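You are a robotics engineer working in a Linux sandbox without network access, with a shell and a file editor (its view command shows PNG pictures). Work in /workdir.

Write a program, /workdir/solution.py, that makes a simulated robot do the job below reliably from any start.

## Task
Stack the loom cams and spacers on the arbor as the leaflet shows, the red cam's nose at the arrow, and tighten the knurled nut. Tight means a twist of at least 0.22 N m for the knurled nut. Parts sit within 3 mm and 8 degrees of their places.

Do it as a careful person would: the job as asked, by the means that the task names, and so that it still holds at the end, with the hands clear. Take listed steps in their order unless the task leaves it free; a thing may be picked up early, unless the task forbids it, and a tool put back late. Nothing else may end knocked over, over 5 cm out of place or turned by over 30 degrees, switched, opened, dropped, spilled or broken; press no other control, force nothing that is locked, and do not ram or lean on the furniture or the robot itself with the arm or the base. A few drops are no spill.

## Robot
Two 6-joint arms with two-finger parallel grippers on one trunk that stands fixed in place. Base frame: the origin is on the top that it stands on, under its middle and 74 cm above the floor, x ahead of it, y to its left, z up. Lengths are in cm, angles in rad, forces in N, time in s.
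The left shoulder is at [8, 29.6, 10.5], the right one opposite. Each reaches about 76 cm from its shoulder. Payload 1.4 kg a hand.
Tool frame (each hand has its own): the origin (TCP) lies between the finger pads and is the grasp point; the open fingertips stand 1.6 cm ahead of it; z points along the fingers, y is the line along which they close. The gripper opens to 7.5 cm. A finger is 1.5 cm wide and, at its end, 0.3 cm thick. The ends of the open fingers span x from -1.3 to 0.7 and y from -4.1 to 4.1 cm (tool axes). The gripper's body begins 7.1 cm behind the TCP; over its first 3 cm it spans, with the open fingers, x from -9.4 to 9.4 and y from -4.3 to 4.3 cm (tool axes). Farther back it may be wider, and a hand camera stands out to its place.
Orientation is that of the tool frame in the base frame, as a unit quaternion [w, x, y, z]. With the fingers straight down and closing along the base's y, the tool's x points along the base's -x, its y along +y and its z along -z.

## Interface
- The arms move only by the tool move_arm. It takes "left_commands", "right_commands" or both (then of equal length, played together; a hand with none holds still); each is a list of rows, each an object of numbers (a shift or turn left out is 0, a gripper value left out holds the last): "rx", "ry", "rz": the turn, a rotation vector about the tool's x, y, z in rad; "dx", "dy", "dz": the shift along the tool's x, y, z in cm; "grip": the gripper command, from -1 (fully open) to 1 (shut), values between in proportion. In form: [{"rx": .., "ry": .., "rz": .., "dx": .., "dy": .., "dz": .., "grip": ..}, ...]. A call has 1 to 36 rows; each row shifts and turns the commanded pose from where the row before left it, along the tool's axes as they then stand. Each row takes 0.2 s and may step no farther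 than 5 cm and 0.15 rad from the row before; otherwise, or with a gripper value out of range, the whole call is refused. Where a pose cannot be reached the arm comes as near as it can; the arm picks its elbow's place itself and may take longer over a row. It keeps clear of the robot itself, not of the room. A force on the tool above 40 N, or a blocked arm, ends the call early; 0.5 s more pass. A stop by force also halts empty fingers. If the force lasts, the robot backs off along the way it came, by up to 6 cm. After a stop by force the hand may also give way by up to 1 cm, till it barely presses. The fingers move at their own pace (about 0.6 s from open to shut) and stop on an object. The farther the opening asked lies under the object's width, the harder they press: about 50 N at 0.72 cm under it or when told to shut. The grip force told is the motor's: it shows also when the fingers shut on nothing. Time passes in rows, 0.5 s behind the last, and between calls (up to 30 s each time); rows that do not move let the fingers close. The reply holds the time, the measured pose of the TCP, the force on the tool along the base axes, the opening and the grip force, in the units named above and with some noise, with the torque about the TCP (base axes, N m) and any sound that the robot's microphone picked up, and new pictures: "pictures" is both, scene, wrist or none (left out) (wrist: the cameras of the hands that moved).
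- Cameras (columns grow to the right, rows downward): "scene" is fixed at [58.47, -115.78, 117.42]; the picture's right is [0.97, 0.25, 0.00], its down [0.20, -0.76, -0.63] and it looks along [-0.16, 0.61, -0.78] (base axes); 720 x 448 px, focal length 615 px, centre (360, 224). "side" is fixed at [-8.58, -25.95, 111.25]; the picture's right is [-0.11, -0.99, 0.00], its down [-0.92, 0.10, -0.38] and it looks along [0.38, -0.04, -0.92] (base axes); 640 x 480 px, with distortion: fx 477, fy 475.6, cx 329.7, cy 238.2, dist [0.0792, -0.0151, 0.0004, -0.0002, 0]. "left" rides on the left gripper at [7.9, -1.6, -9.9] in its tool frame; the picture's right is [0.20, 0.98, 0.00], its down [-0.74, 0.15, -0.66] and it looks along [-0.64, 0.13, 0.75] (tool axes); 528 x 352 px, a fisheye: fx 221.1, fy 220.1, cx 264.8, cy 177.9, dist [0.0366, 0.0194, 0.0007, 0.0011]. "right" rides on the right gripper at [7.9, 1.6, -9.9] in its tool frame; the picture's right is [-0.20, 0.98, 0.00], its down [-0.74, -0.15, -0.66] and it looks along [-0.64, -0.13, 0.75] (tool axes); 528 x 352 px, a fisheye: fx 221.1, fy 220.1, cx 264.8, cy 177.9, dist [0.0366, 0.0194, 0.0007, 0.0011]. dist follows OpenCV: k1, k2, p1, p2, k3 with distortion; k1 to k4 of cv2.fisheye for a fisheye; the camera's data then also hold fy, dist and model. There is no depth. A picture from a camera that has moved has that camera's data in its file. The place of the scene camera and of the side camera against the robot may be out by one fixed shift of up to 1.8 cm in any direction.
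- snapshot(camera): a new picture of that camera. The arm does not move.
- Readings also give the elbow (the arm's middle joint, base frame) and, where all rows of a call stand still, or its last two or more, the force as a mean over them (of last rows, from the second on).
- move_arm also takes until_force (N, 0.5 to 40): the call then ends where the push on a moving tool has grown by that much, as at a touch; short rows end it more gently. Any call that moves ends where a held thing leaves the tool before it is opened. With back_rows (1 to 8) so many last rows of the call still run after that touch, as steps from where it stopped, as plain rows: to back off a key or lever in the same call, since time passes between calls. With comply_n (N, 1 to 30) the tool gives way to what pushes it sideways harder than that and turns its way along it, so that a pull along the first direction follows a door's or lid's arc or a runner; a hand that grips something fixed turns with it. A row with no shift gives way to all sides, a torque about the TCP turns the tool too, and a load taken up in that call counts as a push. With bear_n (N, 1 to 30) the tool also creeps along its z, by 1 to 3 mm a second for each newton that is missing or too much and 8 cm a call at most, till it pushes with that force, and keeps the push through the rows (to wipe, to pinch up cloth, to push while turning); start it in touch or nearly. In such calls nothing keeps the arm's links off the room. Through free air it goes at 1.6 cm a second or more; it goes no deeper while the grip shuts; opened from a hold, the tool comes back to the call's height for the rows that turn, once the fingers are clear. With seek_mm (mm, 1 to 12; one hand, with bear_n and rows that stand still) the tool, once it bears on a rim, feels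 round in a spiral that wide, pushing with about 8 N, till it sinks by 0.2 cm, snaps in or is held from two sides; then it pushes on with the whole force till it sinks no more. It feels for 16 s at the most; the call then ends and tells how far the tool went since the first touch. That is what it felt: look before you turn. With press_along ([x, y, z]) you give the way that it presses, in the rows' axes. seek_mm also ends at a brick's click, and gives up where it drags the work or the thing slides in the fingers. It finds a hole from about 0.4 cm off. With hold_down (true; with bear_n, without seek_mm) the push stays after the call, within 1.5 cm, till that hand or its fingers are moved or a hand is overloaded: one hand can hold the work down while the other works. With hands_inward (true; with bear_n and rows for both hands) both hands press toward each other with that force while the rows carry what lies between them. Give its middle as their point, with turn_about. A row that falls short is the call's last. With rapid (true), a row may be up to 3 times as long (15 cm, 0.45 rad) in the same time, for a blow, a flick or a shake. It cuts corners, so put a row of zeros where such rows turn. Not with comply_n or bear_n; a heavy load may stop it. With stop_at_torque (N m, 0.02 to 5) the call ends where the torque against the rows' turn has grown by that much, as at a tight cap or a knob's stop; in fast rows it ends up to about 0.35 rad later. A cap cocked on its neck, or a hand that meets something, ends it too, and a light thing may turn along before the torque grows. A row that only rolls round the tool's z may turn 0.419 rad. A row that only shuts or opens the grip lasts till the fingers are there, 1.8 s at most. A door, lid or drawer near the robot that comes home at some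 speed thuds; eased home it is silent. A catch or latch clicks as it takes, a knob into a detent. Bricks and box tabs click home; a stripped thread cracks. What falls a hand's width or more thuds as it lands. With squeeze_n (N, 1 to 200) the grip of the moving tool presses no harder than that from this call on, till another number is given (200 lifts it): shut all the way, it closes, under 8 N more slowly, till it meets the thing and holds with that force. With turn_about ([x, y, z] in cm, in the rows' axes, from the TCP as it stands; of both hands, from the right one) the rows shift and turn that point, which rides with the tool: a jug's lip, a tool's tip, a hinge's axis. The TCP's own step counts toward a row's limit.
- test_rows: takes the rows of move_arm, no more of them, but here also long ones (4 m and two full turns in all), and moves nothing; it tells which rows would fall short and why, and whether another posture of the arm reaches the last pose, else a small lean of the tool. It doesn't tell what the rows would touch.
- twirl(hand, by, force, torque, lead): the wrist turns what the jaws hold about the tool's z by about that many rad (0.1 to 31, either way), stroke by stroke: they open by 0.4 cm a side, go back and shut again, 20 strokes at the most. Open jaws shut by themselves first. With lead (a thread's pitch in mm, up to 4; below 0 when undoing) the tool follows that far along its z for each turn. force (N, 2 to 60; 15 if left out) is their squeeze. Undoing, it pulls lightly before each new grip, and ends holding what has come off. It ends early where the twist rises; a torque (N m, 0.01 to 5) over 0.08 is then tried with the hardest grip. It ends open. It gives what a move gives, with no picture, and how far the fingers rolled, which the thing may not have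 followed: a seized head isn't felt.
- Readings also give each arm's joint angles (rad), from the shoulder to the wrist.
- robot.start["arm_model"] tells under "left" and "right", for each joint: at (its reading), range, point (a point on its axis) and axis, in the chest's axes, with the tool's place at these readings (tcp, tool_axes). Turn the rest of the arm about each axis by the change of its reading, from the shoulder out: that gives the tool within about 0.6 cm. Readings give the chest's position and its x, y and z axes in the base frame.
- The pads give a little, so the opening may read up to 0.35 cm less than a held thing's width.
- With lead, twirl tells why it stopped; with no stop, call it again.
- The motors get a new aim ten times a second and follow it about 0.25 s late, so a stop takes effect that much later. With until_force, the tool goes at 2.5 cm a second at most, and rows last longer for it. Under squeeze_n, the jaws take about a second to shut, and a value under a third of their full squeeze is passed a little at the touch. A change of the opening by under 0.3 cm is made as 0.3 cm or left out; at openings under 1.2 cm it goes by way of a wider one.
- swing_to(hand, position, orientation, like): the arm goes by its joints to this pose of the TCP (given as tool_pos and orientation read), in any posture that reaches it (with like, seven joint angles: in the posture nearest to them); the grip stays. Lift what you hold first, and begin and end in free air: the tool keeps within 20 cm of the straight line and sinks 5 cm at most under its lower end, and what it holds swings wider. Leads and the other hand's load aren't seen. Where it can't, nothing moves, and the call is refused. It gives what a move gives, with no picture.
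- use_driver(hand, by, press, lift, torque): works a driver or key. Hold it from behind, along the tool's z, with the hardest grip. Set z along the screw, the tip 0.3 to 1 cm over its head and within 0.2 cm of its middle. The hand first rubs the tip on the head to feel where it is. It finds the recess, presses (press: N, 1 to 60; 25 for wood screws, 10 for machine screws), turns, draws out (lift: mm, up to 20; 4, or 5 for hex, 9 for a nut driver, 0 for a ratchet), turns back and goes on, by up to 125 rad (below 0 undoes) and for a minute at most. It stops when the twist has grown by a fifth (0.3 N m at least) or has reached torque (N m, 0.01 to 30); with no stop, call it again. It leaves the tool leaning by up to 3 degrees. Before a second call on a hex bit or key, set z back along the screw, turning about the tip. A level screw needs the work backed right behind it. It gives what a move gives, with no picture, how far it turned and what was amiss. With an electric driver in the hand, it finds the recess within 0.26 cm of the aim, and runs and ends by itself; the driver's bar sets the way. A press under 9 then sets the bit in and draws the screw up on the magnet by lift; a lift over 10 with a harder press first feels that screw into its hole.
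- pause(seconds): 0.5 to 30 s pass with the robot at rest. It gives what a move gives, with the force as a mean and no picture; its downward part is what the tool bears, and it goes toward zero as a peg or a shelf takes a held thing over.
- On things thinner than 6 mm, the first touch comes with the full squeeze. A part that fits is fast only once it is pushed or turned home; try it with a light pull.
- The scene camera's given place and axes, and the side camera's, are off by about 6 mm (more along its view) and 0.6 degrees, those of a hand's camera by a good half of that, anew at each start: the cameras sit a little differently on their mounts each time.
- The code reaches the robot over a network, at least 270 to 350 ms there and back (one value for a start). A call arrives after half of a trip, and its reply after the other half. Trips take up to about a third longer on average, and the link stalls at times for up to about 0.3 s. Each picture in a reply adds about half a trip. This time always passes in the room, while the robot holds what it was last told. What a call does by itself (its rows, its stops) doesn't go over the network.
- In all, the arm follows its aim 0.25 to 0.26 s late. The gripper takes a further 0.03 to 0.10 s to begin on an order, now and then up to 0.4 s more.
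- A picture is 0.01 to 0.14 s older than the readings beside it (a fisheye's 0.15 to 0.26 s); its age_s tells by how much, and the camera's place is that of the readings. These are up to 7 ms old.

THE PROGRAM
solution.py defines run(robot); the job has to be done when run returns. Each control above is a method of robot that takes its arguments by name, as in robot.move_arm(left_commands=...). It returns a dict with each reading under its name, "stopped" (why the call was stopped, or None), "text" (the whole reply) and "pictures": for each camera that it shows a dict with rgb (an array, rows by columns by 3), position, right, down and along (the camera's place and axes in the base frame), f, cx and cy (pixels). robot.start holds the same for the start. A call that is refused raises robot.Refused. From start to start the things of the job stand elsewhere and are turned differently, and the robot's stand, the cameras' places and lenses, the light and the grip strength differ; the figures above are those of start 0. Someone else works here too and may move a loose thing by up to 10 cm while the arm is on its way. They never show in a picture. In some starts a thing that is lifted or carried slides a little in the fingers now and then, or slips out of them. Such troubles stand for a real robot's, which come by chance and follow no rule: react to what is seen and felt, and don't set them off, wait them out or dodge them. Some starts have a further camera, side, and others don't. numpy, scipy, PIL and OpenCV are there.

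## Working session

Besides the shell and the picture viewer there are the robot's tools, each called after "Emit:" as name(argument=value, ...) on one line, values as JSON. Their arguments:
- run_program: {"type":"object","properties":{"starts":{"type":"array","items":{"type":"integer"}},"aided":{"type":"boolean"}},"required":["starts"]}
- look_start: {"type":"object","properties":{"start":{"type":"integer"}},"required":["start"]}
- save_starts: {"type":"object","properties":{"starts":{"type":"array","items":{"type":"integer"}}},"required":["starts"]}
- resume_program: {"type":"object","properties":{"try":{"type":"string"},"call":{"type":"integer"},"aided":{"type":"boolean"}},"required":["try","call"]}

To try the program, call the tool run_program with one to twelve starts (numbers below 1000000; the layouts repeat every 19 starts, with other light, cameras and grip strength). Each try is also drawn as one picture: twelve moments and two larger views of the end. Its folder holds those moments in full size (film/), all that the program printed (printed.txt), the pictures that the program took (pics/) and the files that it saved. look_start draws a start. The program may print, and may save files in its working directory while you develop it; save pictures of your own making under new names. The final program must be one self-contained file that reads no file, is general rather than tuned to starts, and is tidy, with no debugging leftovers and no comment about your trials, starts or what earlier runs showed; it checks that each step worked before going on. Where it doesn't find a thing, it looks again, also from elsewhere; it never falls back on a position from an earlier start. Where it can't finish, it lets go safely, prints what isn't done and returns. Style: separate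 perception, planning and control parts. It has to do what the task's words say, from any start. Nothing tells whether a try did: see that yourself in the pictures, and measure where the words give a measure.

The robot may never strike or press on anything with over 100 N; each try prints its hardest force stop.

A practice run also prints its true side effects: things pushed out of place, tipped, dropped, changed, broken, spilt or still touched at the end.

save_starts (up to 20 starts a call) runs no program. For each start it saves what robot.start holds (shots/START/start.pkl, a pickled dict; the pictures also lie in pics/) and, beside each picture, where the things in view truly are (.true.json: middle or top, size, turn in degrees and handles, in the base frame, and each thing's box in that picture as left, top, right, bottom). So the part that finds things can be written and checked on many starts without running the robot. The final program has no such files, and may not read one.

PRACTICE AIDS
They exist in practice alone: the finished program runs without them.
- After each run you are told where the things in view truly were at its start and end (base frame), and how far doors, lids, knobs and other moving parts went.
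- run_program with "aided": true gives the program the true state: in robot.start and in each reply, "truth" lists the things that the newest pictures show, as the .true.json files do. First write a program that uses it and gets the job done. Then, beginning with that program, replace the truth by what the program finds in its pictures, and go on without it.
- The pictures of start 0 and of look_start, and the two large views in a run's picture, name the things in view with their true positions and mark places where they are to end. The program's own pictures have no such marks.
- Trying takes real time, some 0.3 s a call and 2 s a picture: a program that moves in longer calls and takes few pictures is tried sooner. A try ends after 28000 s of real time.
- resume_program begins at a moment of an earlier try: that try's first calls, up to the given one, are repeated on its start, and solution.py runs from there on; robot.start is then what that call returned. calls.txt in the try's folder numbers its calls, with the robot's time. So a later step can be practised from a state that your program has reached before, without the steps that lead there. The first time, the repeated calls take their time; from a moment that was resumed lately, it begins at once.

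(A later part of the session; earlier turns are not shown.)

```bash
cd /workdir; cat dev/src/f_job.py; cat dev/src/d_plan.py
```

```text
@contextmanager
def carrying_on(occasion):
    """Reports a trouble that need not stop the work."""
    try:
        yield
    except Trouble as trouble:
        print(f"{occasion}: {trouble}.")


class Cell:
    """The two arms, the cameras and what they have shown of the bench."""

    def __init__(self, robot):
        self.robot, self.world, self.rng = robot, World(), np.random.default_rng(0)
        self.arms = [Arm(robot, hand) for hand in HANDS]
        self.calibration = Calibration(self.world, [arm.model for arm in self.arms])
        self.fixed_poses = {name: View.told_pose(picture) for name, picture in robot.start["pictures"].items()
                            if name not in HANDS}

    def arm(self, hand):
        return self.arms[HANDS.index(hand)]

    def other(self, arm):
        return self.arms[arm is self.arms[0]]

    def obstacles(self, arm):
        return [self.world.TABLE] + self.world.obstacles() + self.other(arm).room_taken()

    def travel(self, arm, goal):
        """Moves an arm round all obstacles, with the other one out of the way."""
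        if goal is not arm.rest:
            self.park(self.other(arm))
        corners = plan_path(arm.model, arm.angles, goal, arm.spheres(), self.obstacles(arm), self.rng)
        arm.aim = arm.angles
        arm.follow(arm.swing(corners[1:]))

    def park(self, arm):
        if not arm.parked:
            self.travel(arm, arm.rest)

    def view(self, camera, picture=None):
        picture = picture or self.robot.snapshot(camera=camera)["pictures"][camera]
        occluders = self.world.MAST + [solid for arm in self.arms for solid in arm.solids()]
        if camera not in HANDS:
            return View(picture, self.fixed_poses[camera], occluders, (25, 0))
        arm = self.arm(camera)
        return View(picture, arm.tool @ arm.model.mount, occluders, arm.tool[:3, 3])

    def look(self, arm):
        """A new view of a hand's camera, and whether it showed the plate and so served the calibration."""
        self.calibration.forget(arm.model, arm.angles)
        view = self.view(arm.hand)
        plate_seen = self.calibration.update(arm.model, arm.angles, view.behind(arm.load_solids()))
        if plate_seen:
            view, arm.sightings = self.view(arm.hand, view.lens), arm.sightings + 1
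        anchored = plate_seen or arm.sightings >= 3
        if self.world.leaflet_trust < 0.65 + anchored:
            self.note_leaflet(view, anchored)
        return view, plate_seen

    def look_at(self, target, distance, arms, roll=None, directions=(UP,)):
        """Brings the best placed of these arms to where its camera has a good view of the target."""
        plans = []
        for arm in arms:
            now = arm.angles if roll is None else np.r_[arm.angles[:5], roll]
            obstacles = [self.world.TABLE] + self.world.obstacles() + self.other(arm).room_taken_at_rest()
            plan = plan_look(arm.model, now, target, distance, directions, arm.spheres(), obstacles, self.rng)
            if plan:
                plans.append((plan[0] + length(target - arm.model.nominal.base) / 10, plan[1], arm))
        if not plans:
            return None
        _, angles, arm = cheapest(plans)
        self.travel(arm, angles)
        return arm

    def note_parts(self, view, sought=None):
        world = self.world
        view = view.behind(world.arbor()[2:] + ([world.leaflet_solid()] if world.leaflet is not None else []))
        centre, half_size = (view.eye, CLOSE_RANGE - 4) if view.on_hand else (world.plate[:3, 3], 62)
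        fallen = sought if sought in world.fallen else None
        world.note(find_parts(view, centre, half_size, world.resting_height, fallen), view)

    def overview(self):
        """Looks at the whole bench with the fixed cameras, with both arms out of the way."""
        for arm in self.arms:
            self.park(arm)
        views = [self.view(camera) for camera in self.fixed_poses]
        for camera, view in zip(self.fixed_poses, views):
            fit = fit_outline(view, PLATE_OUTLINE, self.world.plate, doubts(1.5, 1.5, 1e-3, 1e-4, 1e-4, 0.03), 12)
            anchored = fit.support > 0.5 and fit.in_sight > 0.3
            if anchored:
                view.pose = self.fixed_poses[camera] = shifted(view.pose, (self.world.plate - fit.pose)[:3, 3])
            self.note_leaflet(view, anchored)
        for view in views:
            self.note_parts(view)

    def note_leaflet(self, view, anchored):
        """Notes where the leaflet stands.  A view that is not anchored on the plate may be out by some cm."""
        pose, match = find_leaflet(view, self.world.plate @ flat_pose(0, 31), (22, 10, 16 * DEG))
        if match > 0.5 and match + anchored > self.world.leaflet_trust:
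            self.world.leaflet, self.world.leaflet_trust = pose, match + anchored
            say("leaflet", pose[:2, 3], yaw_of(pose) / DEG, match + anchored)

    def note_bench(self, pictures):
        """Notes the plate and the leaflet, if the cameras' pictures show them; missing pictures are taken."""
        views = [self.view(camera, pictures.get(camera)) for camera in (*self.fixed_poses, *HANDS)]
        fits = [fit for fit in map(find_plate, views) if fit and fit.support > 0.55 and fit.in_sight > 0.25]
        if fits:
            pose = max(fits, key=lambda fit: fit.support * fit.in_sight ** 0.5).pose
            self.world.plate = flat_pose(*pose[:2, 3], yaw_of(pose))
            for view in views[:len(self.fixed_poses)]:
                self.note_leaflet(view, anchored=False)

    def find_bench(self):
        """Finds the plate; while it is hidden, the hands look about, drawn in and keeping between the shoulders."""
        self.note_bench(self.robot.start["pictures"])
        for inward, arm in itertools.product(np.array([30, 60, 15, 45]) * DEG, self.arms):
            if self.world.plate is None:
                with carrying_on("On looking for the plate"):
                    lifted = raised(arm.tool, max(SAFE_HEIGHT - arm.tool[2, 3], 0))
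                    arm.reach(arm.model.tool(leaned(arm.model, lifted, np.eye(4), 40 * DEG)[0]), 0.5)
                    self.travel(arm, drawn_in(arm.model, -inward * arm.model.nominal.side, 22, -17 * DEG))
                self.note_bench({})
        if self.world.plate is None:
            raise Trouble("no camera shows the base plate")

    def calibrate_camera(self, arm):
        """Learns from the open fingers how the hand's camera sits on its mount."""
        view = self.view(arm.hand, self.robot.start["pictures"][arm.hand])
        view.occluders = []
        fit = fit_outline(view, FINGER_OUTLINE, arm.tool, doubts(0.3, 0.3, 0.3, 0.006, 0.006, 0.006), 12)
        if fit.support > 0.4:
            arm.model.mount = inverse(fit.pose) @ view.pose

    def calibrate_arm(self, arm):
        """Looks at the plate from several postures."""
        for roll in (0, -2.5, 2.5, 0):
            with carrying_on("On looking at the plate"):
                if self.look_at(self.world.plate[:3, 3] + (*self.rng.normal(0, 3, 2), 4), 24, [arm], roll):
                    self.look(arm)

    def prepare(self):
        """Finds the bench's fixtures and calibrates the hands' cameras and the arms."""
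        world = self.world
        for arm in self.arms:
            self.calibrate_camera(arm)
        self.find_bench()
        for arm in self.arms:
            arm.rest = plan_rest(arm.model, arm.angles, arm.spheres(), world.obstacles(), world.plate)
        for arm in sorted(self.arms, key=lambda arm: -length(world.plate[:3, 3] - arm.model.nominal.base)):
            self.calibrate_arm(arm)
        if not any(arm.sightings for arm in self.arms):
            raise Trouble("the hands' cameras do not show the base plate")

    def find(self, kind):
        """A part of this kind that a hand's camera has just seen from close by."""
        world = self.world
        places = [world.plate[:3, 3]] + [transform(world.plate, (x, y, 0)) for x in (0, 18, -18, 36, -36, 52, -52)
                                         for y in (14, -4, -22)]
        for place in (None, None, *places, None, None):
            for _ in range(4):
                part = world.likeliest(kind)
                if part is None:
                    break
                world.parts.remove(part)
                arm = self.look_at(part.middle, 17, self.arms, directions=part.best_seen_from())
                if arm:
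                    self.note_parts(self.look(arm)[0], kind)
                    seen = world.likeliest(kind, near=part.pose)
                    if seen:
                        return seen
            if place is None:
                self.overview()
            elif arm := self.look_at(place, 24, self.arms):
                self.note_parts(self.look(arm)[0], kind)
        raise NotFound(f"no {kind.name} is to be found")


LEEWAY = 0.045  # what a joint keeps in hand for its play
SAFE_HEIGHT = 22  # at which a hand passes over the arbor
JOINT_SWEEP = np.array([40, 35, 30, 22, 18, 12])  # about how far the hand moves for a rad of each joint


def hand_down(yaw, pitch):
    """Fingers down with the camera behind the bearing yaw, then pitched: above zero the camera rises."""
    return turn(2, yaw) @ np.diag([-1.0, 1, -1]) @ turn(1, pitch)


def leaned(model, poses, tool_in_pose, most):
    """Angles for the tool at poses @ tool_in_pose, and by how much each pose has to lean for the wrist to get there."""
    leans = np.linspace(0, most, 9)
    sideways = np.cross(poses[..., :3, 3] - model.nominal.base, (0, 0, 1))
    turns = np.multiply.outer(leans, sideways / length(sideways)[..., None])
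    angles = model.angles(displaced(poses, np.concatenate([0 * turns, turns], -1)) @ tool_in_pose)
    leeway = model.nominal.leeway(angles)
    best = np.minimum(leeway, LEEWAY).argmax(0)
    return np.take_along_axis(angles, best[None, ..., None], 0)[0], leans[best]


def part_spheres(kind, in_tool):
    """Spheres round a held part, in the tool's frame."""
    radius = kind.height / 2 + 0.1
    centres = rim(kind, kind.height / 2, radius - 0.1)[::4]
    return np.c_[transform(in_tool, centres), np.full(len(centres), radius)]


def plan_path(model, start, goal, spheres, obstacles, rng, margin=2.0):
    """Corners of a path in joint space that keeps the margin, save near ends that are closer than that themselves."""
    end_rooms = model.clearance(np.array([start, goal]), spheres, obstacles)
    if not end_rooms[1] > 0:
        raise Trouble(f"there is no room for the {model.hand} arm where it should go")

    def clear(angles):
        needed = [room - 0.15 + 0.15 * length((angles - end) * JOINT_SWEEP)
                  for room, end in zip(end_rooms, (start, goal))]
        return model.clearance(angles, spheres, obstacles) > np.minimum(np.minimum(*needed), margin)

    def joined(a, b):
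        return clear(np.linspace(a, b, 2 + int(length((b - a) * JOINT_SWEEP) / 1.0))).all()

    if joined(start, goal):
        return np.array([start, goal])
    exits = [shifted(model.tool(end), step) for end in (start, goal) for step in rng.normal(0, 3, (25, 3)) + 4 * UP]
    exits = leaned(model, np.array(exits), np.eye(4), 25 * DEG)[0]
    for scatter in (0.25, 0.45, 0.8):
        share = rng.uniform(-0.1, 1.1, (600, 1)).clip(0, 1)
        nodes = start + share * (goal - start) + scatter * rng.normal(0, (0.7, 1, 1, 1, 0.3, 1), (600, 6))
        nodes = np.vstack([exits, nodes])
        nodes = nodes[model.nominal.leeway(nodes) > LEEWAY]
        corners = route_through(np.vstack([start, goal, nodes[clear(nodes)][:300]]), joined)
        if corners:
            return straightened(corners, joined)
    raise Trouble(f"there is no free way for the {model.hand} arm")


def route_through(nodes, joined):
    """The nodes that lead from the first to the second one, or None.  Short legs are tried first."""
    costs, tested = (length((nodes[:, None] - nodes) * JOINT_SWEEP) + 6) ** 3, set()
    for _ in range(400):
        before, route = dijkstra(costs, indices=1, return_predecessors=True)[1], [0]
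        if before[0] < 0:
            break
        while route[-1] != 1:
            route.append(before[route[-1]])
        for a, b in zip(route, route[1:]):
            if (a, b) not in tested and not joined(nodes[a], nodes[b]):
                costs[a, b] = costs[b, a] = np.inf
                break
            tested.add((a, b))
        else:
            return list(nodes[route])
    return None


def straightened(corners, joined):
    """The path without the corners that it can cut."""
    kept = [corners[0]]
    for corner, following in zip(corners[1:], corners[2:]):
        if not joined(kept[-1], following):
            kept.append(corner)
    return np.array([*kept, corners[-1]])


def plan_look(model, now, target, distance, directions, spheres, obstacles, rng):
    """A cost and angles at which a hand's camera sees the target from about one of the directions, or None."""
    count = 1500
    rotations = hand_down(rng.uniform(-np.pi, np.pi, count), rng.uniform(-50, 25, count) * DEG)
    aside, stretch = rng.uniform(12, 26, count) * DEG, rng.uniform(1, 1.5, count)
    sight = np.c_[-np.sin(aside), np.full(count, 0.1 * model.nominal.side), np.cos(aside)]
    in_tool = model.mount[:3, 3] + sight * (distance * stretch)[:, None]
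    tools = make_pose(rotations, target - np.einsum("nij,nj->ni", rotations, in_tool))
    angles, eyes = model.angles(tools), (tools @ model.mount)[:, :3, 3]
    slant = np.arccos(np.clip(np.inner(eyes - target, directions).max(1) / length(eyes - target), -1, 1))
    costs = 4 * slant ** 2 + 2 * (stretch - 1) + length((angles - now) * JOINT_SWEEP) / 60 + model.setback_costs(angles)
    usable = np.flatnonzero(model.nominal.leeway(angles) > 2 * LEEWAY)
    usable = usable[model.clearance(angles[usable], spheres, obstacles) > 2.5]
    spots = target + arc(2.0, pieces=6)
    for i in usable[np.argsort(costs[usable])]:
        if not any(solid.hides(eyes[i], spots, 0).any() for solid in obstacles if solid.distance(spots).min() > 0):
            return costs[i], angles[i]
    return None


def drawn_in(model, azimuths, radius=25, pitch=-25 * DEG):
    """Angles at which the hand stands near the arm's foot, well above the table."""
    positions = model.nominal.base * (1, 1, 0) + radius * bearing(azimuths) + SAFE_HEIGHT * UP
    return model.nominal.angles(make_pose(hand_down(azimuths, pitch), positions))


def plan_rest(model, now, spheres, obstacles, plate):
    """Angles at which an arm stands drawn in and turned away from the plate."""
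    azimuths = np.arange(-100, 101, 10) * DEG
    angles = drawn_in(model, azimuths)
    costs = abs(azimuths - now[0]) - np.minimum(gap(model.tool(angles), plate), 45) / 3
    return angles[(costs - 5 * model.clearance(angles, spheres, obstacles)).argmin()]


@dataclass
class Grasp:
    """A way to take a part: the arm, the tool's pose in the part's frame, and how far the fingers open."""
    model: ArmModel
    pose: np.ndarray
    opening: float


class GraspPlanner:
    """Chooses how to take a step's part so that it can go on the arbor, if need be by way of another spot."""
    PITCHES = np.array([0, 12, -12, 24, -24, -33, -42]) * DEG
    READY = 4.5  # how far above a grasp the fingers begin their descent
    TIP_ROOM = 0.15  # how far the fingertips stay above a part's underside
    DETOUR = 4.0  # the cost of setting a part down and taking it anew

    def __init__(self, world, step, obstacles, rng):
        """obstacles lists, for each arm's model, all that is in its way but the table and the part itself."""
        self.world, self.step, self.kind, self.obstacles, self.rng = world, step, STEPS[step][0], obstacles, rng
        yaws = np.add.outer((0, 180), (0, -16, 16)).ravel() if self.kind.is_cam else np.arange(0, 360, 15)
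        self.yaws, self.pitches = (grid.ravel() for grid in np.meshgrid(yaws * DEG, self.PITCHES))
        rotations = hand_down(self.yaws, self.pitches)
        lowest = (rotations @ np.array([(0.7, 0, FINGERTIP), (-0.6, 0, FINGERTIP - 0.2)]).T)[:, 2].min(1)
        pads = rotations @ (0.05, 0, 0.85)
        self.poses = make_pose(rotations, np.c_[-pads[:, :2], self.TIP_ROOM - lowest])
        self.arbor_costs = {model: self.costs_at_arbor(model, self.poses) for model in obstacles}
        if not self.kind.is_cam:
            self.arbor_costs = {model: np.repeat(costs.reshape(-1, len(yaws)).min(1), len(yaws))
                                for model, costs in self.arbor_costs.items()}

    @staticmethod
    def posture_costs(model, angles):
        """Fine work is hard near a joint's end and with the elbow nearly straight."""
        leeway = model.nominal.leeway(angles)
        costs = np.clip(1 - leeway / 0.25, 0, 1) ** 2 + (np.clip(60 * DEG - angles[:, 2], 0, 1) / (20 * DEG)) ** 2
        return np.where(leeway > LEEWAY - 0.01, costs + model.setback_costs(angles), np.inf)

    def room(self, model, angles, opening, wanted):
        room = np.zeros(len(angles))
        room[wanted] = model.clearance(angles[wanted], model.hand_spheres(opening), self.obstacles[model])
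        return room

    def costs_at_arbor(self, model, poses):
        """The cost of putting the part on the arbor with the tool at each of these poses in its frame."""
        world, pitches = self.world, np.arcsin(poses[:, 2, 0])
        costs = (pitches / np.where(pitches < 0, 12 * DEG, 20 * DEG)) ** 2
        if self.kind is NUT:
            costs[abs(pitches) > 5 * DEG] = np.inf
        for z in (STUD_TOP + 2, STUD_TOP + 0.4, SHANK_TOP):
            places = np.tile(world.place(self.step, z), (len(poses), 1, 1))
            angles, leans = leaned(model, places, poses, lean_allowed(z))
            costs += (leans / lean_allowed(z)) ** 2 + self.posture_costs(model, angles) / 3
        angles = model.angles(world.place(self.step) @ poses)
        costs += self.posture_costs(model, angles) / 3
        return costs + 0.7 * (self.room(model, angles, FULL_OPENING, np.isfinite(costs)) < 0.1)

    def costs_on_table(self, model, tools, wanted=True):
        """For each wanted pose of the tool, the cost of taking or leaving the part with it, and the opening to use."""
        width = 2 * self.kind.radius
        low, high = model.angles(tools), model.angles(raised(tools, self.READY))
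        costs = (np.arcsin(tools[:, 2, 0]) / (22 * DEG)) ** 2
        costs += self.posture_costs(model, low) + self.posture_costs(model, high) / 2
        wanted = wanted & np.isfinite(costs)
        rooms = [np.minimum(self.room(model, low, opening, wanted), self.room(model, high, opening, wanted) - 0.4)
                 for opening in (width + 2, width + 1)]
        wide, narrow = (np.where(room > 0.15, 3 * np.clip(1 - room / 1.8, 0, 1) ** 2, np.inf) for room in rooms)
        return costs + np.minimum(wide, narrow + 0.8), width + np.where(wide < narrow + 0.8, 2, 1)

    def direct(self, part_pose):
        """The cost of the best grasp that takes the part from this pose to the arbor, and that grasp."""
        options = []
        for model, at_arbor in self.arbor_costs.items():
            costs, openings = self.costs_on_table(model, part_pose @ self.poses, np.isfinite(at_arbor))
            i = (costs + at_arbor).argmin()
            options.append((costs[i] + at_arbor[i], Grasp(model, self.poses[i], openings[i])))
        return cheapest(options)

    def free_spots(self, count=120):
        """Poses in which the part would lie free on the bench, not far from the arbor."""
        spots = self.world.plate @ make_pose(turn(2, self.rng.uniform(-np.pi, np.pi, 8 * count)),
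                                             self.rng.uniform((-32, -26, 0), (32, 20, 0), (8 * count, 3)))
        outlines = transform(spots, rim(self.kind, 0.5))
        room = np.min([solid.distance(outlines).min(1) for solids in self.obstacles.values() for solid in solids], 0)
        return spots[room > 2.5][:count]

    def choose(self, part):
        """A grasp (None if there is none), and the pose in which to set the part down on the way, if it has to be."""
        if part.askew:
            return None, None
        cost, grasp, spot = self.plan_upending(part.pose) if part.kind is UPTURNED_NUT else self.plan_taking(part.pose)
        return grasp if np.isfinite(cost) else None, spot

    def plan_taking(self, part_pose):
        least, grasp = self.direct(part_pose)
        by_way_of = None
        if least > self.DETOUR + 1:
            taking = {model: self.costs_on_table(model, part_pose @ self.poses) for model in self.obstacles}
            for spot in self.free_spots():
                onward = self.DETOUR + self.direct(spot)[0] + gap(spot, part_pose) / 60
                for model, (costs, openings) in taking.items():
                    if onward + costs.min() < least:
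                        leaving = self.costs_on_table(model, spot @ self.poses, np.isfinite(costs))[0]
                        costs = costs + leaving / 2 + onward
                        i = costs.argmin()
                        if costs[i] < least:
                            least, grasp, by_way_of = costs[i], Grasp(model, self.poses[i], openings[i]), spot
        return least, grasp, by_way_of

    def plan_upending(self, part_pose):
        """A cost, a steeply pitched grasp, and the pose in which that grasp can stand the part on its edge."""
        options = []
        for model in self.obstacles:
            costs, openings = self.costs_on_table(model, part_pose @ self.poses, self.pitches == self.PITCHES.min())
            i = costs.argmin()
            on_edge = make_pose(turn(1, 82 * DEG), (0, 0, self.kind.radius)) @ flat_pose(0, 0, -self.yaws[i])
            cost, spot = self.plan_set_down(model, self.poses[i], part_pose, on_edge)
            options.append((costs[i] + cost, Grasp(model, self.poses[i], openings[i]), spot))
        return cheapest(options)

    def plan_set_down(self, model, hold, near, attitude=np.eye(4)):
        """A cost and a free place for the part in this attitude, when the tool holds it at this pose in its frame."""
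        spots = self.free_spots(240) @ attitude
        costs = self.costs_on_table(model, spots @ hold)[0] + gap(spots, near) / 30
        return costs.min(), spots[costs.argmin()]

    def topplings(self, part):
        """Pushes that tip over a part that stands on its edge, the nut so that it lands upright if that is known."""
        high_up = part.middle + 0.4 * self.kind.radius * UP
        for sign in (1,) if part.kind is UPTURNED_NUT else (1, -1):
            forward = sign * part.pose[:3, 2] * (1, 1, 0)
            yield 0.0, high_up - 2.9 * forward, [5.5 * forward]

    def drags(self, part):
        """Pushes with the fingertips in its bore that slide a part clear of what it leans on or lies close to."""
        solids = sum(self.obstacles.values(), [])
        mouth = transform(part.pose, (0, 0, self.kind.height))
        lift = self.kind.radius * np.sin(tilt_of(part.pose))
        flat = flat_pose(*mouth[:2], yaw_of(part.pose), mouth[2] - lift - self.kind.height)
        for shift in np.vstack([distance * bearing(np.arange(0, 360, 20) * DEG) for distance in (4, 7)]):
            outlines = transform(flat, rim(self.kind, 0.5)) + np.linspace(0, shift, 8)[:, None]
            rooms = np.min([solid.distance(outlines).min(1) for solid in solids], 0)
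            if rooms.min() > min(rooms[0], 0.5) - 0.05:
                tools = shifted(flat, shift) @ self.poses
                taking = min(self.costs_on_table(model, tools)[0].min() for model in self.obstacles)
                way = [(0, 0, -1.2), shift - (0, 0, 1.2 + lift)]
                yield taking + length(shift) / 3 - min(rooms[-1], 3), mouth + (0, 0, 0.6), way

    def plan_shove(self, part):
        """For a part that cannot be gripped as it lies: where the shut fingers begin, and their way from there."""
        options = []
        for cost, tips, way in self.topplings(part) if part.stands else self.drags(part):
            tools = flat_pose(*tips[:2], yaw_of(part.pose), tips[2] - self.TIP_ROOM) @ self.poses
            for model in self.obstacles:
                costs = cost + (self.pitches / (15 * DEG)) ** 2
                for offset in ((0, 0, self.READY), (0, 0, 0), way[-1] + (0, 0, 0.6)):
                    angles = model.angles(shifted(tools, offset))
                    costs = costs + self.posture_costs(model, angles)
                    costs = costs + np.where(self.room(model, angles, 0, np.isfinite(costs)) > 0.3, 0, np.inf)
                options.append((costs.min(), Grasp(model, inverse(part.pose) @ tools[costs.argmin()], 0), way))
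        if not any(np.isfinite(option[0]) for option in options):
            raise Trouble(f"no hand can get at the {self.kind.name} where it lies")
        return cheapest(options)[1:]


def cheapest(options):
    return min(options, key=lambda option: option[0])


def lean_allowed(z):
    """How far a part may lean with its underside at this height on or over the arbor."""
    return np.interp(z, (SHANK_TOP, STUD_TOP + 0.4, STUD_TOP + 2), (2 * DEG, 10 * DEG, 22 * DEG))
```

```bash
cd /workdir; cat dev/src/c_kin.py; cat dev/t_berth.py; cat dev/rec.py; cat dev/vw.py
```

```text
# ======================================================================================================================
# PLANNING
# ======================================================================================================================

class Kinematics:
    """Closed-form model of one arm.

    Its six angles are: the arm's bearing, the upper arm's lean, the bend of the elbow, the bend of the wrist, the
    wrist's side lean and the tool's roll.  They differ from the joint readings only by sign and offset.
    """
    JOINTS = [0, 1, 3, 4, 5, 6]

    def __init__(self, start, hand):
        model, chest = start["arm_model"][hand], np.array(start["chest position"])
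        points, axes = np.array(model["point"])[self.JOINTS] + chest, np.array(model["axis"])[self.JOINTS]
        tool = make_pose(Rotation.from_matrix(np.array(model["tool_axes"]).T).as_matrix(), model["tcp"] + chest)
        wrist = points[5] + axes[5] * ((points[4] - points[5]) @ axes[5])
        self.side = 1 if hand == "left" else -1
        self.base = np.r_[points[0, :2], points[1, 2]]
        self.shoulder_offset = length(points[1] - self.base)
        self.links = length(np.diff([points[1], points[2], points[3], wrist], axis=0))
        self.wrist_in_tool = transform(inverse(tool), wrist)
        reference = self.angles(tool)
        self.signs = np.sign((self.jacobian(reference)[3:].T * axes).sum(1))
        self.offsets = reference - self.signs * np.array(model["at"])[self.JOINTS]
        self.limits = np.sort(self.offsets + self.signs * np.array(model["range"])[self.JOINTS].T, axis=0)
        self.limits[int(self.side < 0), 0] = -1.9 * self.side  # farther inward the arm would meet the trunk

    def from_readings(self, readings):
        return self.offsets + self.signs * np.array(readings)[self.JOINTS]

    def skeleton(self, angles):
        """Shoulder, elbow, wrist bend and wrist centre, and the tool's pose."""
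        angles = np.asarray(angles, float)
        out, leans = bearing(angles[..., :1]), np.cumsum(angles[..., 1:4], -1)[..., None]
        links = self.links[:, None] * (np.sin(leans) * out + np.cos(leans) * (0, 0, 1))
        points = self.base + np.cumsum(np.concatenate([self.shoulder_offset * out, links], -2), -2)
        wrist = turn(0, angles[..., 4]) @ turn(2, angles[..., 5])
        rotation = turn(2, angles[..., 0]) @ turn(1, leans[..., 2, 0]) @ wrist
        return points, make_pose(rotation, points[..., 3, :] - rotation @ self.wrist_in_tool)

    def tool(self, angles):
        return self.skeleton(angles)[1]

    def angles(self, tool):
        """The elbow-up angles for tool poses; NaN where the arm is too short."""
        wrist = tool[..., :3, :3] @ self.wrist_in_tool + tool[..., :3, 3] - self.base
        azimuth = np.arctan2(wrist[..., 1], wrist[..., 0])
        local = turn(2, -azimuth) @ tool[..., :3, :3]
        lean = np.arctan2(local[..., 0, 2], local[..., 2, 2]) % (2 * np.pi)
        upper, fore, hand = self.links
        out = length(wrist[..., :2]) - self.shoulder_offset - hand * np.sin(lean)
        up = wrist[..., 2] - hand * np.cos(lean)
        with np.errstate(invalid="ignore"):
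            elbow = np.arccos((out ** 2 + up ** 2 - upper ** 2 - fore ** 2) / (2 * upper * fore))
        shoulder = np.arctan2(out, up) - np.arctan2(fore * np.sin(elbow), upper + fore * np.cos(elbow))
        return np.stack([azimuth, shoulder, elbow, lean - shoulder - elbow, -np.arcsin(local[..., 1, 2]),
                         np.arctan2(local[..., 1, 0], local[..., 1, 1])], -1)

    def jacobian(self, angles):
        """The tool's twist (rows) for a change of each angle (columns)."""
        angles = np.asarray(angles, float)[..., None, :]
        return np.swapaxes(twist_between(self.tool(angles), self.tool(angles + 1e-4 * np.eye(6))), -1, -2) / 1e-4

    def leeway(self, angles):
        """How far the nearest joint is from its end; negative out of reach."""
        room = np.minimum(angles - self.limits[0], self.limits[1] - angles)
        room[..., 2] = np.minimum(room[..., 2], (angles[..., 2] - 0.12) / 2)
        return np.nan_to_num(room, nan=-1.0).min(-1)


class ArmModel:
    """One arm as it really stands, for given readings of its angles: its calibration and the room that it takes."""
    # Spheres round the hand, as x, y, z and radius in the tool's frame; a finger's y follows from the opening.
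    FINGER = np.array([(0.35, 1.3, 0.3), (-0.3, 1.2, 0.3), (0.3, 0.3, 0.45), (-0.9, 0.2, 0.45), (0.2, -1.4, 0.7),
                       (-0.8, -1.4, 0.7), (-1.8, -1.5, 0.7), (0.1, -3.6, 1.1), (-1.5, -3.6, 1.1), (-3.0, -3.7, 1.1),
                       (-0.3, -6.2, 1.6), (-3, -6.4, 1.6), (-5.6, -7.2, 1.6), (-8, -7.2, 1.6)])
    PALM = np.array([(x, y, -8.6, 1.6) for x in (-7.9, -4.6, -1.3) for y in (-3, 0, 3)]
                    + [(-4.5, 0, -12, 3.2), (-4.5, 0, -16, 3.6)])
    CAMERA = np.array([(8.5, -1.7, -10.6, 1.8), (5.5, -1.3, -11.7, 0.9), (3, -0.9, -12.5, 0.9),
                       (0.5, -0.5, -13.3, 0.9)])
    FOOT_BOX = prism(rectangle(-4.1, 4.1, -10.9, 10.9), 7)  # the robot keeps its hands out of this box round each foot
    MIDDLE = np.array([0, 0.3, 1.5, 1.3, 0, 0])  # a usual posture, from which the joints' errors of gain are counted

    def __init__(self, start, hand):
        self.hand, self.nominal = hand, Kinematics(start, hand)
        self.mount = inverse(read_pose(start, hand)) @ View.told_pose(start["pictures"][hand])
        self.errors = np.zeros((4, 6))  # each joint's lasting offset, passing offset and gain, and the tool's twist
        own, other = (self.nominal.base * (1, side, 0) for side in (1, -1))
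        self.foot = Solid(prism(arc(4.2, pieces=16), 7) + own)
        self.barred = [Solid(self.FOOT_BOX + own), Solid(self.FOOT_BOX + other),
                       Solid(prism(arc(8.4, pieces=16), 13) + other)]
        self.setbacks = []  # angles at which the work went wrong, to be shunned

    def true_angles(self, angles, errors):
        return angles + errors[..., 0, :] + errors[..., 1, :] + errors[..., 2, :] * (angles - self.MIDDLE)

    def tool(self, angles, errors=None):
        errors = self.errors if errors is None else errors
        return self.nominal.tool(self.true_angles(angles, errors)) @ displaced(np.eye(4), errors[..., 3, :])

    def angles(self, tool):
        lasting, passing, gain, twist = self.errors
        true = self.nominal.angles(tool @ inverse(displaced(np.eye(4), twist)))
        return self.MIDDLE + (true - lasting - passing - self.MIDDLE) / (1 + gain)

    def hand_spheres(self, opening):
        x, z, radius = self.FINGER.T
        fingers = [np.c_[x, side * (opening / 2 + 0.9 * radius), z, radius] for side in (1, -1)]
        return np.vstack(fingers + [self.body_spheres()])

    def body_spheres(self):
        return np.vstack([self.PALM, self.CAMERA * (1, self.nominal.side, 1, 1)])

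    def joints(self, angles):
        """Shoulder, elbow, wrist bend, wrist centre, and the motor that stands out from the wrist."""
        points = self.nominal.skeleton(self.true_angles(angles, self.errors))[0]
        outward = np.cross(points[..., 3, :] - points[..., 2, :], bearing(angles[..., 0] + np.pi / 2))
        return np.concatenate([points, points[..., 3:, :] + 0.62 * outward[..., None, :]], -2)

    def solids(self, angles, opening):
        """The arm as an obstacle for the other one, and as the cameras see it."""
        shoulder, elbow, bend, _, motor = self.joints(angles)
        finger = np.array([(-0.6, 0, 1.3), (0.7, 0, 1.6), (0.7, 0.3, 1.6), (-0.6, 0.3, 1.3),
                           (-5.6, 0, -6), (1.3, 0, -6), (1.3, 2, -5.6), (-5.6, 2, -6)]) + (0, opening / 2, 0)
        palm, drive = prism(rectangle(-9.6, 0.6, -5.5, 5.5, -10.2), 3.9), rod((-4.4, 0, -11), (-4.4, 0, -17), 3.4)
        camera = rod((-1, 0, -13.6), (8.2, -1.7 * self.nominal.side, -10.6), 1.6)
        hand = [transform(self.tool(angles), piece) for piece in (finger, finger * (1, -1, 1), palm, drive, camera)]
        links = [rod(shoulder, elbow, 4.3), rod(elbow, bend, 5.5), rod(bend, motor, 4.2)]
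        return [self.foot] + [Solid(corners) for corners in links + hand]

    def clearance(self, angles, spheres, obstacles):
        """For rows of angles: how near (up to 5 cm) the arm and the spheres on its tool come to obstacles or to it."""
        joints = self.joints(angles)
        shoulder, elbow = joints[:, :1], joints[:, 1:2]
        on_tool = transform(self.tool(angles), spheres[:, :3])
        along = np.clip(((on_tool - shoulder) * (elbow - shoulder)).sum(-1) / self.nominal.links[0] ** 2, 0, 1)
        own = np.min([length(on_tool - shoulder - along[..., None] * (elbow - shoulder)) - 4.5]
                     + [solid.distance(on_tool) for solid in self.barred], 0)
        nearest = np.minimum((own - spheres[:, 3]).min(1), 5)
        on_arm = [joints[:, link] + share * (joints[:, link + 1] - joints[:, link])
                  for link in (0, 1) for share in (0.4, 0.6, 0.8, 1)]
        centres = np.concatenate([on_tool, np.stack(on_arm + [joints[:, 4]], 1)], 1)
        radii = np.r_[spheres[:, 3], [4.5] * 8, 3.8]
        low, high = (centres - radii[:, None]).min(1) - 5, (centres + radii[:, None]).max(1) + 5
        for solid in obstacles:
            near = ((low < solid.high) & (high > solid.low)).all(1)
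            nearest[near] = np.minimum(nearest[near], (solid.distance(centres[near]) - radii).min(1))
        return nearest

    def setback_costs(self, angles):
        return sum(4 * np.exp(-(length((angles - setback) * JOINT_SWEEP) / 12) ** 2) for setback in self.setbacks)


class Calibration:
    """A Kalman filter for the plate's place and the errors of both arms, fed by the hands' pictures of the plate."""
    ARM_SPREADS = np.array([np.array([1.0, 1.5, 1.5, 2.3, 1.8, 1.8]) * DEG, [0.2 * DEG] * 6, [0.012] * 6,
                            [0.3, 0.3, 0.3, 0.01, 0.01, 0.01]])

    def __init__(self, world, models):
        self.world, self.models, self.last_angles = world, models, {}
        self.covariance = doubts(1.5, 1.5, 1.5 * DEG, *np.tile(self.ARM_SPREADS.ravel(), 2))

    @staticmethod
    def states(model):
        return 3 + 24 * HANDS.index(model.hand) + np.arange(24)

    def forget(self, model, angles):
        """The passing offsets fade as the arm moves."""
        way = length((angles - self.last_angles.get(model.hand, angles)) * JOINT_SWEEP)
        kept, passing = 0.8 * np.exp(-way / 15), self.states(model)[6:12]
        self.last_angles[model.hand] = angles
        model.errors[1] *= kept
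        self.covariance[passing] *= kept
        self.covariance[:, passing] *= kept
        self.covariance[passing, passing] += (1 - kept ** 2) * self.ARM_SPREADS[1] ** 2

    def slopes(self, model, angles):
        """How the plate would seem to move, as a twist in its own axes, for a change of each state."""
        plate, nudged = self.world.plate, model.errors + 1e-4 * np.eye(24).reshape(24, 4, 6)
        seeming = inverse(plate) @ model.tool(angles) @ inverse(model.tool(angles, nudged)) @ plate
        slopes = np.zeros((6, len(self.covariance)))
        slopes[[0, 1, 5], [0, 1, 2]] = 1
        slopes[:, self.states(model)] = twist_between(np.eye(4), seeming).T / 1e-4
        return slopes

    def update(self, model, angles, view):
        """Learns from a picture taken at these angles; tells whether it showed the plate."""
        world, slopes = self.world, self.slopes(model, angles)
        if length(view.eye - world.plate[:3, 3]) > 55:
            return False
        doubt = slopes @ self.covariance @ slopes.T
        spread = np.sqrt(doubt[0, 0] + doubt[1, 1])
        fit = fit_outline(view.behind(world.arbor(0.25)[2:]), PLATE_OUTLINE, world.plate, doubt,
                          (0.3 + 1.5 * min(spread, 0.7)) * view.pixels_per_cm(world.plate[:3, 3]))
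        if fit.in_sight > 0.2 and fit.support < 0.75:
            fit = find_plate(view) or fit
        if fit.in_sight < 0.2 or fit.support < 0.5:
            return False
        view = view.behind(World(fit.pose, stack=world.stack).arbor(0.25)[2:])
        fit = fit_outline(view, PLATE_OUTLINE + ARBOR_OUTLINE, world.plate, doubt, 4, fit.pose)
        if fit.support < 0.7:
            return False
        gain = self.covariance @ slopes.T @ np.linalg.inv(doubt)
        change = gain @ twist_between(np.eye(4), inverse(world.plate) @ fit.pose)
        self.covariance -= gain @ (doubt - fit.covariance) @ gain.T
        world.move(world.plate @ flat_pose(*change[:3]) @ inverse(world.plate))
        for each in self.models:
            each.errors += change[self.states(each)].reshape(4, 6)
        return True


def part_solid(kind, pose, inset=0.0):
    return Solid(transform(pose, prism(rim(kind, inset, inset)[::2], kind.height - 2 * inset)))


@dataclass
class World:
    """What is known of the bench."""
    plate: np.ndarray = None
    leaflet: np.ndarray = None
    leaflet_trust: float = 0.0  # the best match of its print, and 1 more if that view was anchored on the plate
    parts: list = field(default_factory=list)
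    stack: list = field(default_factory=list)
    fallen: set = field(default_factory=set)  # the kinds of which a part may no longer lie flat and upright

    TABLE = Solid(prism(rectangle(-150, 150, -150, 150, -50), 50))
    MAST = [Solid(prism(arc(5.3, centre=(0.5, 0), pieces=16), 4.6)),
            Solid(prism(arc(3.9, centre=(0.3, 0), pieces=12), 10)),
            Solid(rod((0.5, 0, 10), (-15.5, 0, 55), 2.6)), Solid(rod((-15.5, 0, 55), (-15.5, 0, 90), 2.6))]

    def move(self, correction):
        self.plate = correction @ self.plate
        self.leaflet = None if self.leaflet is None else correction @ self.leaflet
        for part in self.parts:
            part.pose = correction @ part.pose

    def note(self, found, view):
        """Takes in the parts that a view showed, and forgets those that a hand's camera should have shown."""
        def in_plain_sight(part):
            ray = view.eye - part.pose[:3, 3]
            return (view.on_hand and length(ray) < min(CLOSE_RANGE, 1.7 * ray[2])
                    and view.sees(transform(part.pose, arc(1.5, part.kind.height, pieces=6))).all())

        self.parts = [part for part in self.parts if not in_plain_sight(part)]
        for new in found:
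            rivals = [old for old in self.parts
                      if old.overlaps(new) or old.kind.name == new.kind.name and gap(old.pose, new.pose) < 3.2]
            if all(new.trust > old.trust for old in rivals):
                self.parts = [old for old in self.parts if old not in rivals] + [new]

    def likeliest(self, kind, near=None):
        """The part of this kind to go for; with near, only one that was clearly seen there from close by."""
        parts = [part for part in self.parts if part.kind.name == kind.name]
        if near is not None:
            parts = [part for part in parts if part.seen_closely and part.certainty > SURE and gap(part.pose, near) < 5]
        return max(parts, key=lambda part: min(part.certainty, 0.5) - gap(part.pose, self.plate) / 500, default=None)

    def leaflet_solid(self, margin=0.0):
        """The leaflet, or all the room in which it may stand as long as it is not found."""
        width, depth = np.add(LEAFLET_HALF, margin)
        ridge = rectangle(-width, width, LEAFLET_HEIGHT * np.tan(LEAFLET_LEAN) - depth, depth, LEAFLET_HEIGHT)
        wedge = np.vstack([rectangle(-width, width, -depth, depth), ridge])
        places = [self.leaflet] if self.leaflet is not None else [self.plate @ flat_pose(x, 26) for x in (-16, 16)]
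        return Solid(np.vstack([transform(place, wedge) for place in places]))

    def obstacles(self, without=None):
        """All that stands on the table, with the wall and the room over the benches to either side."""
        if self.plate is None:
            return list(self.MAST)
        x, y = PLATE_HALF
        boxes = (prism(rectangle(-x, x, -y, y), PLATE_TOP + 0.2), prism(rectangle(-150, 150, 44, 60), 40),
                 prism(rectangle(-150, -70, -34, 48), 27), prism(rectangle(70, 150, -34, 48), 27))
        leaflet = self.leaflet_solid(margin=5.0 if 0 < self.leaflet_trust < 1 else 0.0)
        fixed = [Solid(transform(self.plate, box)) for box in boxes] + [leaflet] + self.arbor()
        loose = [part for part in self.parts if part is not without and part.certainty > SURE]
        return self.MAST + fixed + [part_solid(part.kind, part.pose) for part in loose]

    def arbor(self, inset=0.0):
        """Flange, hub, shank, stud and what is stacked on them, each made smaller all round by the inset."""
        if self.plate is None:
            return []
        half = SHANK_HALF - inset
        pieces = (prism(arc(2.7, PLATE_TOP, pieces=12), 0.6), prism(arc(1.7, 2, pieces=12), HUB_TOP - 2),
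                  prism(rectangle(-half, half, -half, half, HUB_TOP), SHANK_TOP - HUB_TOP - 2 * inset),
                  prism(arc(0.5 - inset, SHANK_TOP - 1, pieces=8), STUD_TOP - SHANK_TOP + 1 - 2 * inset))
        return ([Solid(transform(self.plate, corners)) for corners in pieces]
                + [part_solid(kind, self.place(step), inset / 2) for step, kind in enumerate(self.stack)])

    def place(self, step, z=None):
        """The pose of a step's part on the arbor: seated, or with its underside at the given height."""
        seat = HUB_TOP + sum(kind.height for kind, _ in STEPS[:step])
        return self.plate @ flat_pose(0, 0, STEPS[step][1], seat if z is None else z)

    def resting_height(self, point):
        """The height of what a part would lie on there; NaN off the bench, under the leaflet and at the arbor."""
        x, y, _ = transform(inverse(self.plate), point)
        if abs(x) > 62 or not -33 < y < 45 or np.hypot(x, y) < 3.5:
            return np.nan
        if self.leaflet is not None and (abs(transform(inverse(self.leaflet), point)[:2]) < LEAFLET_HALF).all():
            return np.nan
        return PLATE_TOP if abs(x) < PLATE_HALF[0] and abs(y) < PLATE_HALF[1] else 0.0
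from off import *
import os
for d in sorted(glob.glob('/workdir/runs/03[0124]_start*'))[int(sys.argv[1])::2]:
    run=os.path.basename(d); log,N=pickle.load(open(d+'/log.pkl','rb')); lines=open(d+'/say.txt').read().split('\n')
    J=Job(types.SimpleNamespace(start=log[0][2])); W=J.world; pp=lambda p:None if p is None else Part((*KINDS,UPTURNED_NUT)[p[0]],*p[1:]); first=True
    for l in lines:
        if ' plan ' not in l: continue
        call=int(l.split()[0]); S=[n for n in N if n[1]=='state' and n[0]<=call][-1][2]
        W.plate,W.leaflet,W.parts,W.stack=S['plate'],S['leaflet'],[pp(p) for p in S['parts']],[KINDS[k] for k in S['stack']]; W.leaflet_trust=1.7
        for a,x in zip(J.cell.arms,S['arms']): a.model.errors,a.model.mount,a.rest=x['errors'].copy(),x['mount'],x['rest']
        if first:
            first=False; t=[]
            for W.leaflet_trust in (0.8,1.7): t.append([round(plan_rest(a.model,a.angles,a.spheres(),W.obstacles(),W.plate)[0]/DEG) for a in J.cell.arms])
            print(run,int(run.split('start')[1])%19,'rest',[round(a.rest[0]/DEG) for a in J.cell.arms],t,flush=True)
        xy=np.array(l[l.index('[')+1:l.index(']')].split(),float); part=min([p for p in W.parts if p.kind.name==J.kind.name],key=lambda p:length(p.pose[:3,3]-xy))
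        if part.askew or part.kind is UPTURNED_NUT: continue
        out=[]
        for Arm.BERTH in (-1,2.5):
            J.cell.rng=np.random.default_rng(0); c,g,spot=J.planner(part).plan_taking(part.pose); out.append((round(float(c),1),g.model.hand[0],round(np.arcsin(g.pose[2,0])/DEG),round(yaw_of(g.pose)/DEG),spot is not None))
        if out[1][0]-out[0][0]>0.3: print('    ',J.kind.name,part.pose[:2,3],out,flush=True)
import pickle, time, traceback, os
np.set_printoptions(precision=2, suppress=True, linewidth=200)
REC=None
class Recorder:
    def __init__(s, robot):
        global REC
        s.robot=robot; s.start=robot.start; s.Refused=robot.Refused; s.log=[('start',{},robot.start)]; s.notes=[]; s.lines=[]; REC=s
    def __getattr__(s, name):
        def call(**k):
            r=getattr(s.robot,name)(**k); s.log.append((name,k,r))
            if r.get('stopped') or 'sound' in r.get('text','').lower() or 'heard' in r.get('text','').lower(): say('CALL',name,r.get('stopped'),[l for l in r['text'].split('\n') if 'sound' in l.lower() or 'heard' in l.lower()])
            return r
        return call
    def note(s,*a): s.notes.append((len(s.log)-1,*a))
    def save(s):
        P=[]
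        for _,_,r in s.log:
            for p in (r.get('pictures') or {}).values():
                if not isinstance(p['rgb'],int): P.append(cv2.imencode('.png',p['rgb'])[1].tobytes()); p['rgb']=len(P)-1
        for i in range(0,len(P),50): pickle.dump(P[i:i+50],open(f'pics{i//50}.pkl','wb'))
        pickle.dump((s.log,s.notes),open('log.pkl','wb')); open('say.txt','w').write('\n'.join(s.lines)+'\n')
def say(*a,view=None,show=()):
    if REC is None: return
    t=[r.get('t') for _,_,r in REC.log[-3:] if r.get('t') is not None]
    line=f"{len(REC.log)-1} t{t[-1] if t else 0:.0f} "+' '.join(f'{x:.2f}' if isinstance(x,(float,np.floating)) else str(np.r_[x[:3],x[3:]/DEG]) if isinstance(x,np.ndarray) and x.shape==(6,) else str(x) for x in a); REC.lines.append(line)
    if JOB is not None and JOB.world.plate is not None: REC.note('state',get_state(JOB))
    if view is not None:
        pts=[]
        for O,pose in show:
            P=transform(pose,O.seen_from(transform(inverse(pose),view.eye))); pts.append((view.project(P),view.sees(P)))
        REC.note('view',line,view.pose.copy(),pts,[p for _,p in show])
JOB=None
def get_state(J):
    W=J.world; pp=lambda p:None if p is None else ((*KINDS,UPTURNED_NUT).index(p.kind),p.pose.copy(),p.certainty,p.seen_closely)
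    return dict(plate=W.plate,leaflet=W.leaflet,parts=[pp(p) for p in W.parts],stack=[KINDS.index(k) for k in W.stack],cov=J.cell.calibration.covariance.copy(),fixed=dict(J.cell.fixed_poses),
        arms=[dict(errors=a.model.errors.copy(),mount=a.model.mount,play=a.play,slack=a.slack,aim=a.aim,rest=a.rest,load=pp(a.load)) for a in J.cell.arms])
def restore(R,run,call):
    import glob
    log,N=pickle.load(open(glob.glob(f'/workdir/runs/{run}*/log.pkl')[0],'rb')); now=R.robot.start; st=log[0][2]
    for p in st['pictures'].values(): p['rgb']=cv2.imdecode(np.frombuffer(p['rgb'],np.uint8),1)
    R.start=st; R.log[0]=('start',{},st); J=Job(R); S=[n for n in N if n[1]=='state' and n[0]<=call][-1][2]; W=J.world; pp=lambda p:None if p is None else Part((*KINDS,UPTURNED_NUT)[p[0]],*p[1:])
    W.plate,W.leaflet,W.parts,W.stack=S['plate'],S['leaflet'],[pp(p) for p in S['parts']],[KINDS[k] for k in S['stack']]; J.cell.calibration.covariance=S['cov']; J.cell.fixed_poses=S['fixed']
    last=[r for _,_,r in log[:call+1] if 'left_joint angles' in r][-1]
    for a,s in zip(J.cell.arms,S['arms']):
        a.model.errors,a.model.mount,a.play,a.slack,a.aim,a.rest,a.load=s['errors'],s['mount'],s['play'],s['slack'],s['aim'],s['rest'],pp(s['load']); a.read(last)
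    global JOB; JOB=J
    return J
"""python dev/vw.py RUN idx... : overlays of noted views"""
import sys,pickle,glob,cv2,numpy as np
sys.path.insert(0,'/workdir/dev'); from common import tile
def loadlog(run):
    f=(glob.glob(f'/workdir/runs/{run}/log.pkl')+glob.glob(f'/workdir/runs/{run}*/log.pkl'))[0]; log,N=pickle.load(open(f,'rb'))
    P=[x for i in range(len(glob.glob(f[:-7]+'pics*.pkl'))) for x in pickle.load(open(f[:-7]+f'pics{i}.pkl','rb'))]
    for _,_,r in log:
        for p in (r.get('pictures') or {}).values():
            if isinstance(p['rgb'],int): p['rgb']=P[p['rgb']]
            if isinstance(p['rgb'],bytes): p['rgb']=cv2.imdecode(np.frombuffer(p['rgb'],np.uint8),1)
    return log,N
def draw(log,n,crop,scale):
    i,_,line,pose,pts,_=n; j=i
    while not log[j][2].get('pictures'): j-=1
    im=list(log[j][2]['pictures'].values())[0]['rgb'][:,:,::-1]; im=cv2.resize(im,None,fx=scale,fy=scale,interpolation=cv2.INTER_CUBIC)
    for P,s in pts:
        for u,ok in zip(P,s):
            x,y=np.round((u+.5)*scale-.5).astype(int)
            if ok and 0<=x<im.shape[1]-1 and 0<=y<im.shape[0]-1: im[y:y+1+(scale>2),x:x+2]=(255,0,255)
    if crop: im=cv2.getRectSubPix(im,(int(2*crop*scale),)*2,tuple(map(float,pts[0][0].mean(0)*scale)))
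    cv2.putText(im,line[:40],(3,14),0,.45,(0,0,255)); return im
if __name__=='__main__':
    a=sys.argv[1:]; crop=0; scale=1.5; cols=2
    if a[0]=='-c': crop=int(a[1]); scale=150/crop; cols=5; a=a[2:]
    ims=[]
    for x in a:
        if '_' in x: log,N=loadlog(x); continue
        ims+=[draw(log,n,crop,scale) for n in N if n[1]=='view' and (n[0]==int(x) if x.isdigit() else x in n[2])]
    cv2.imwrite('/workdir/v/a.png',tile(ims[:30],cols)); print(len(ims))
```

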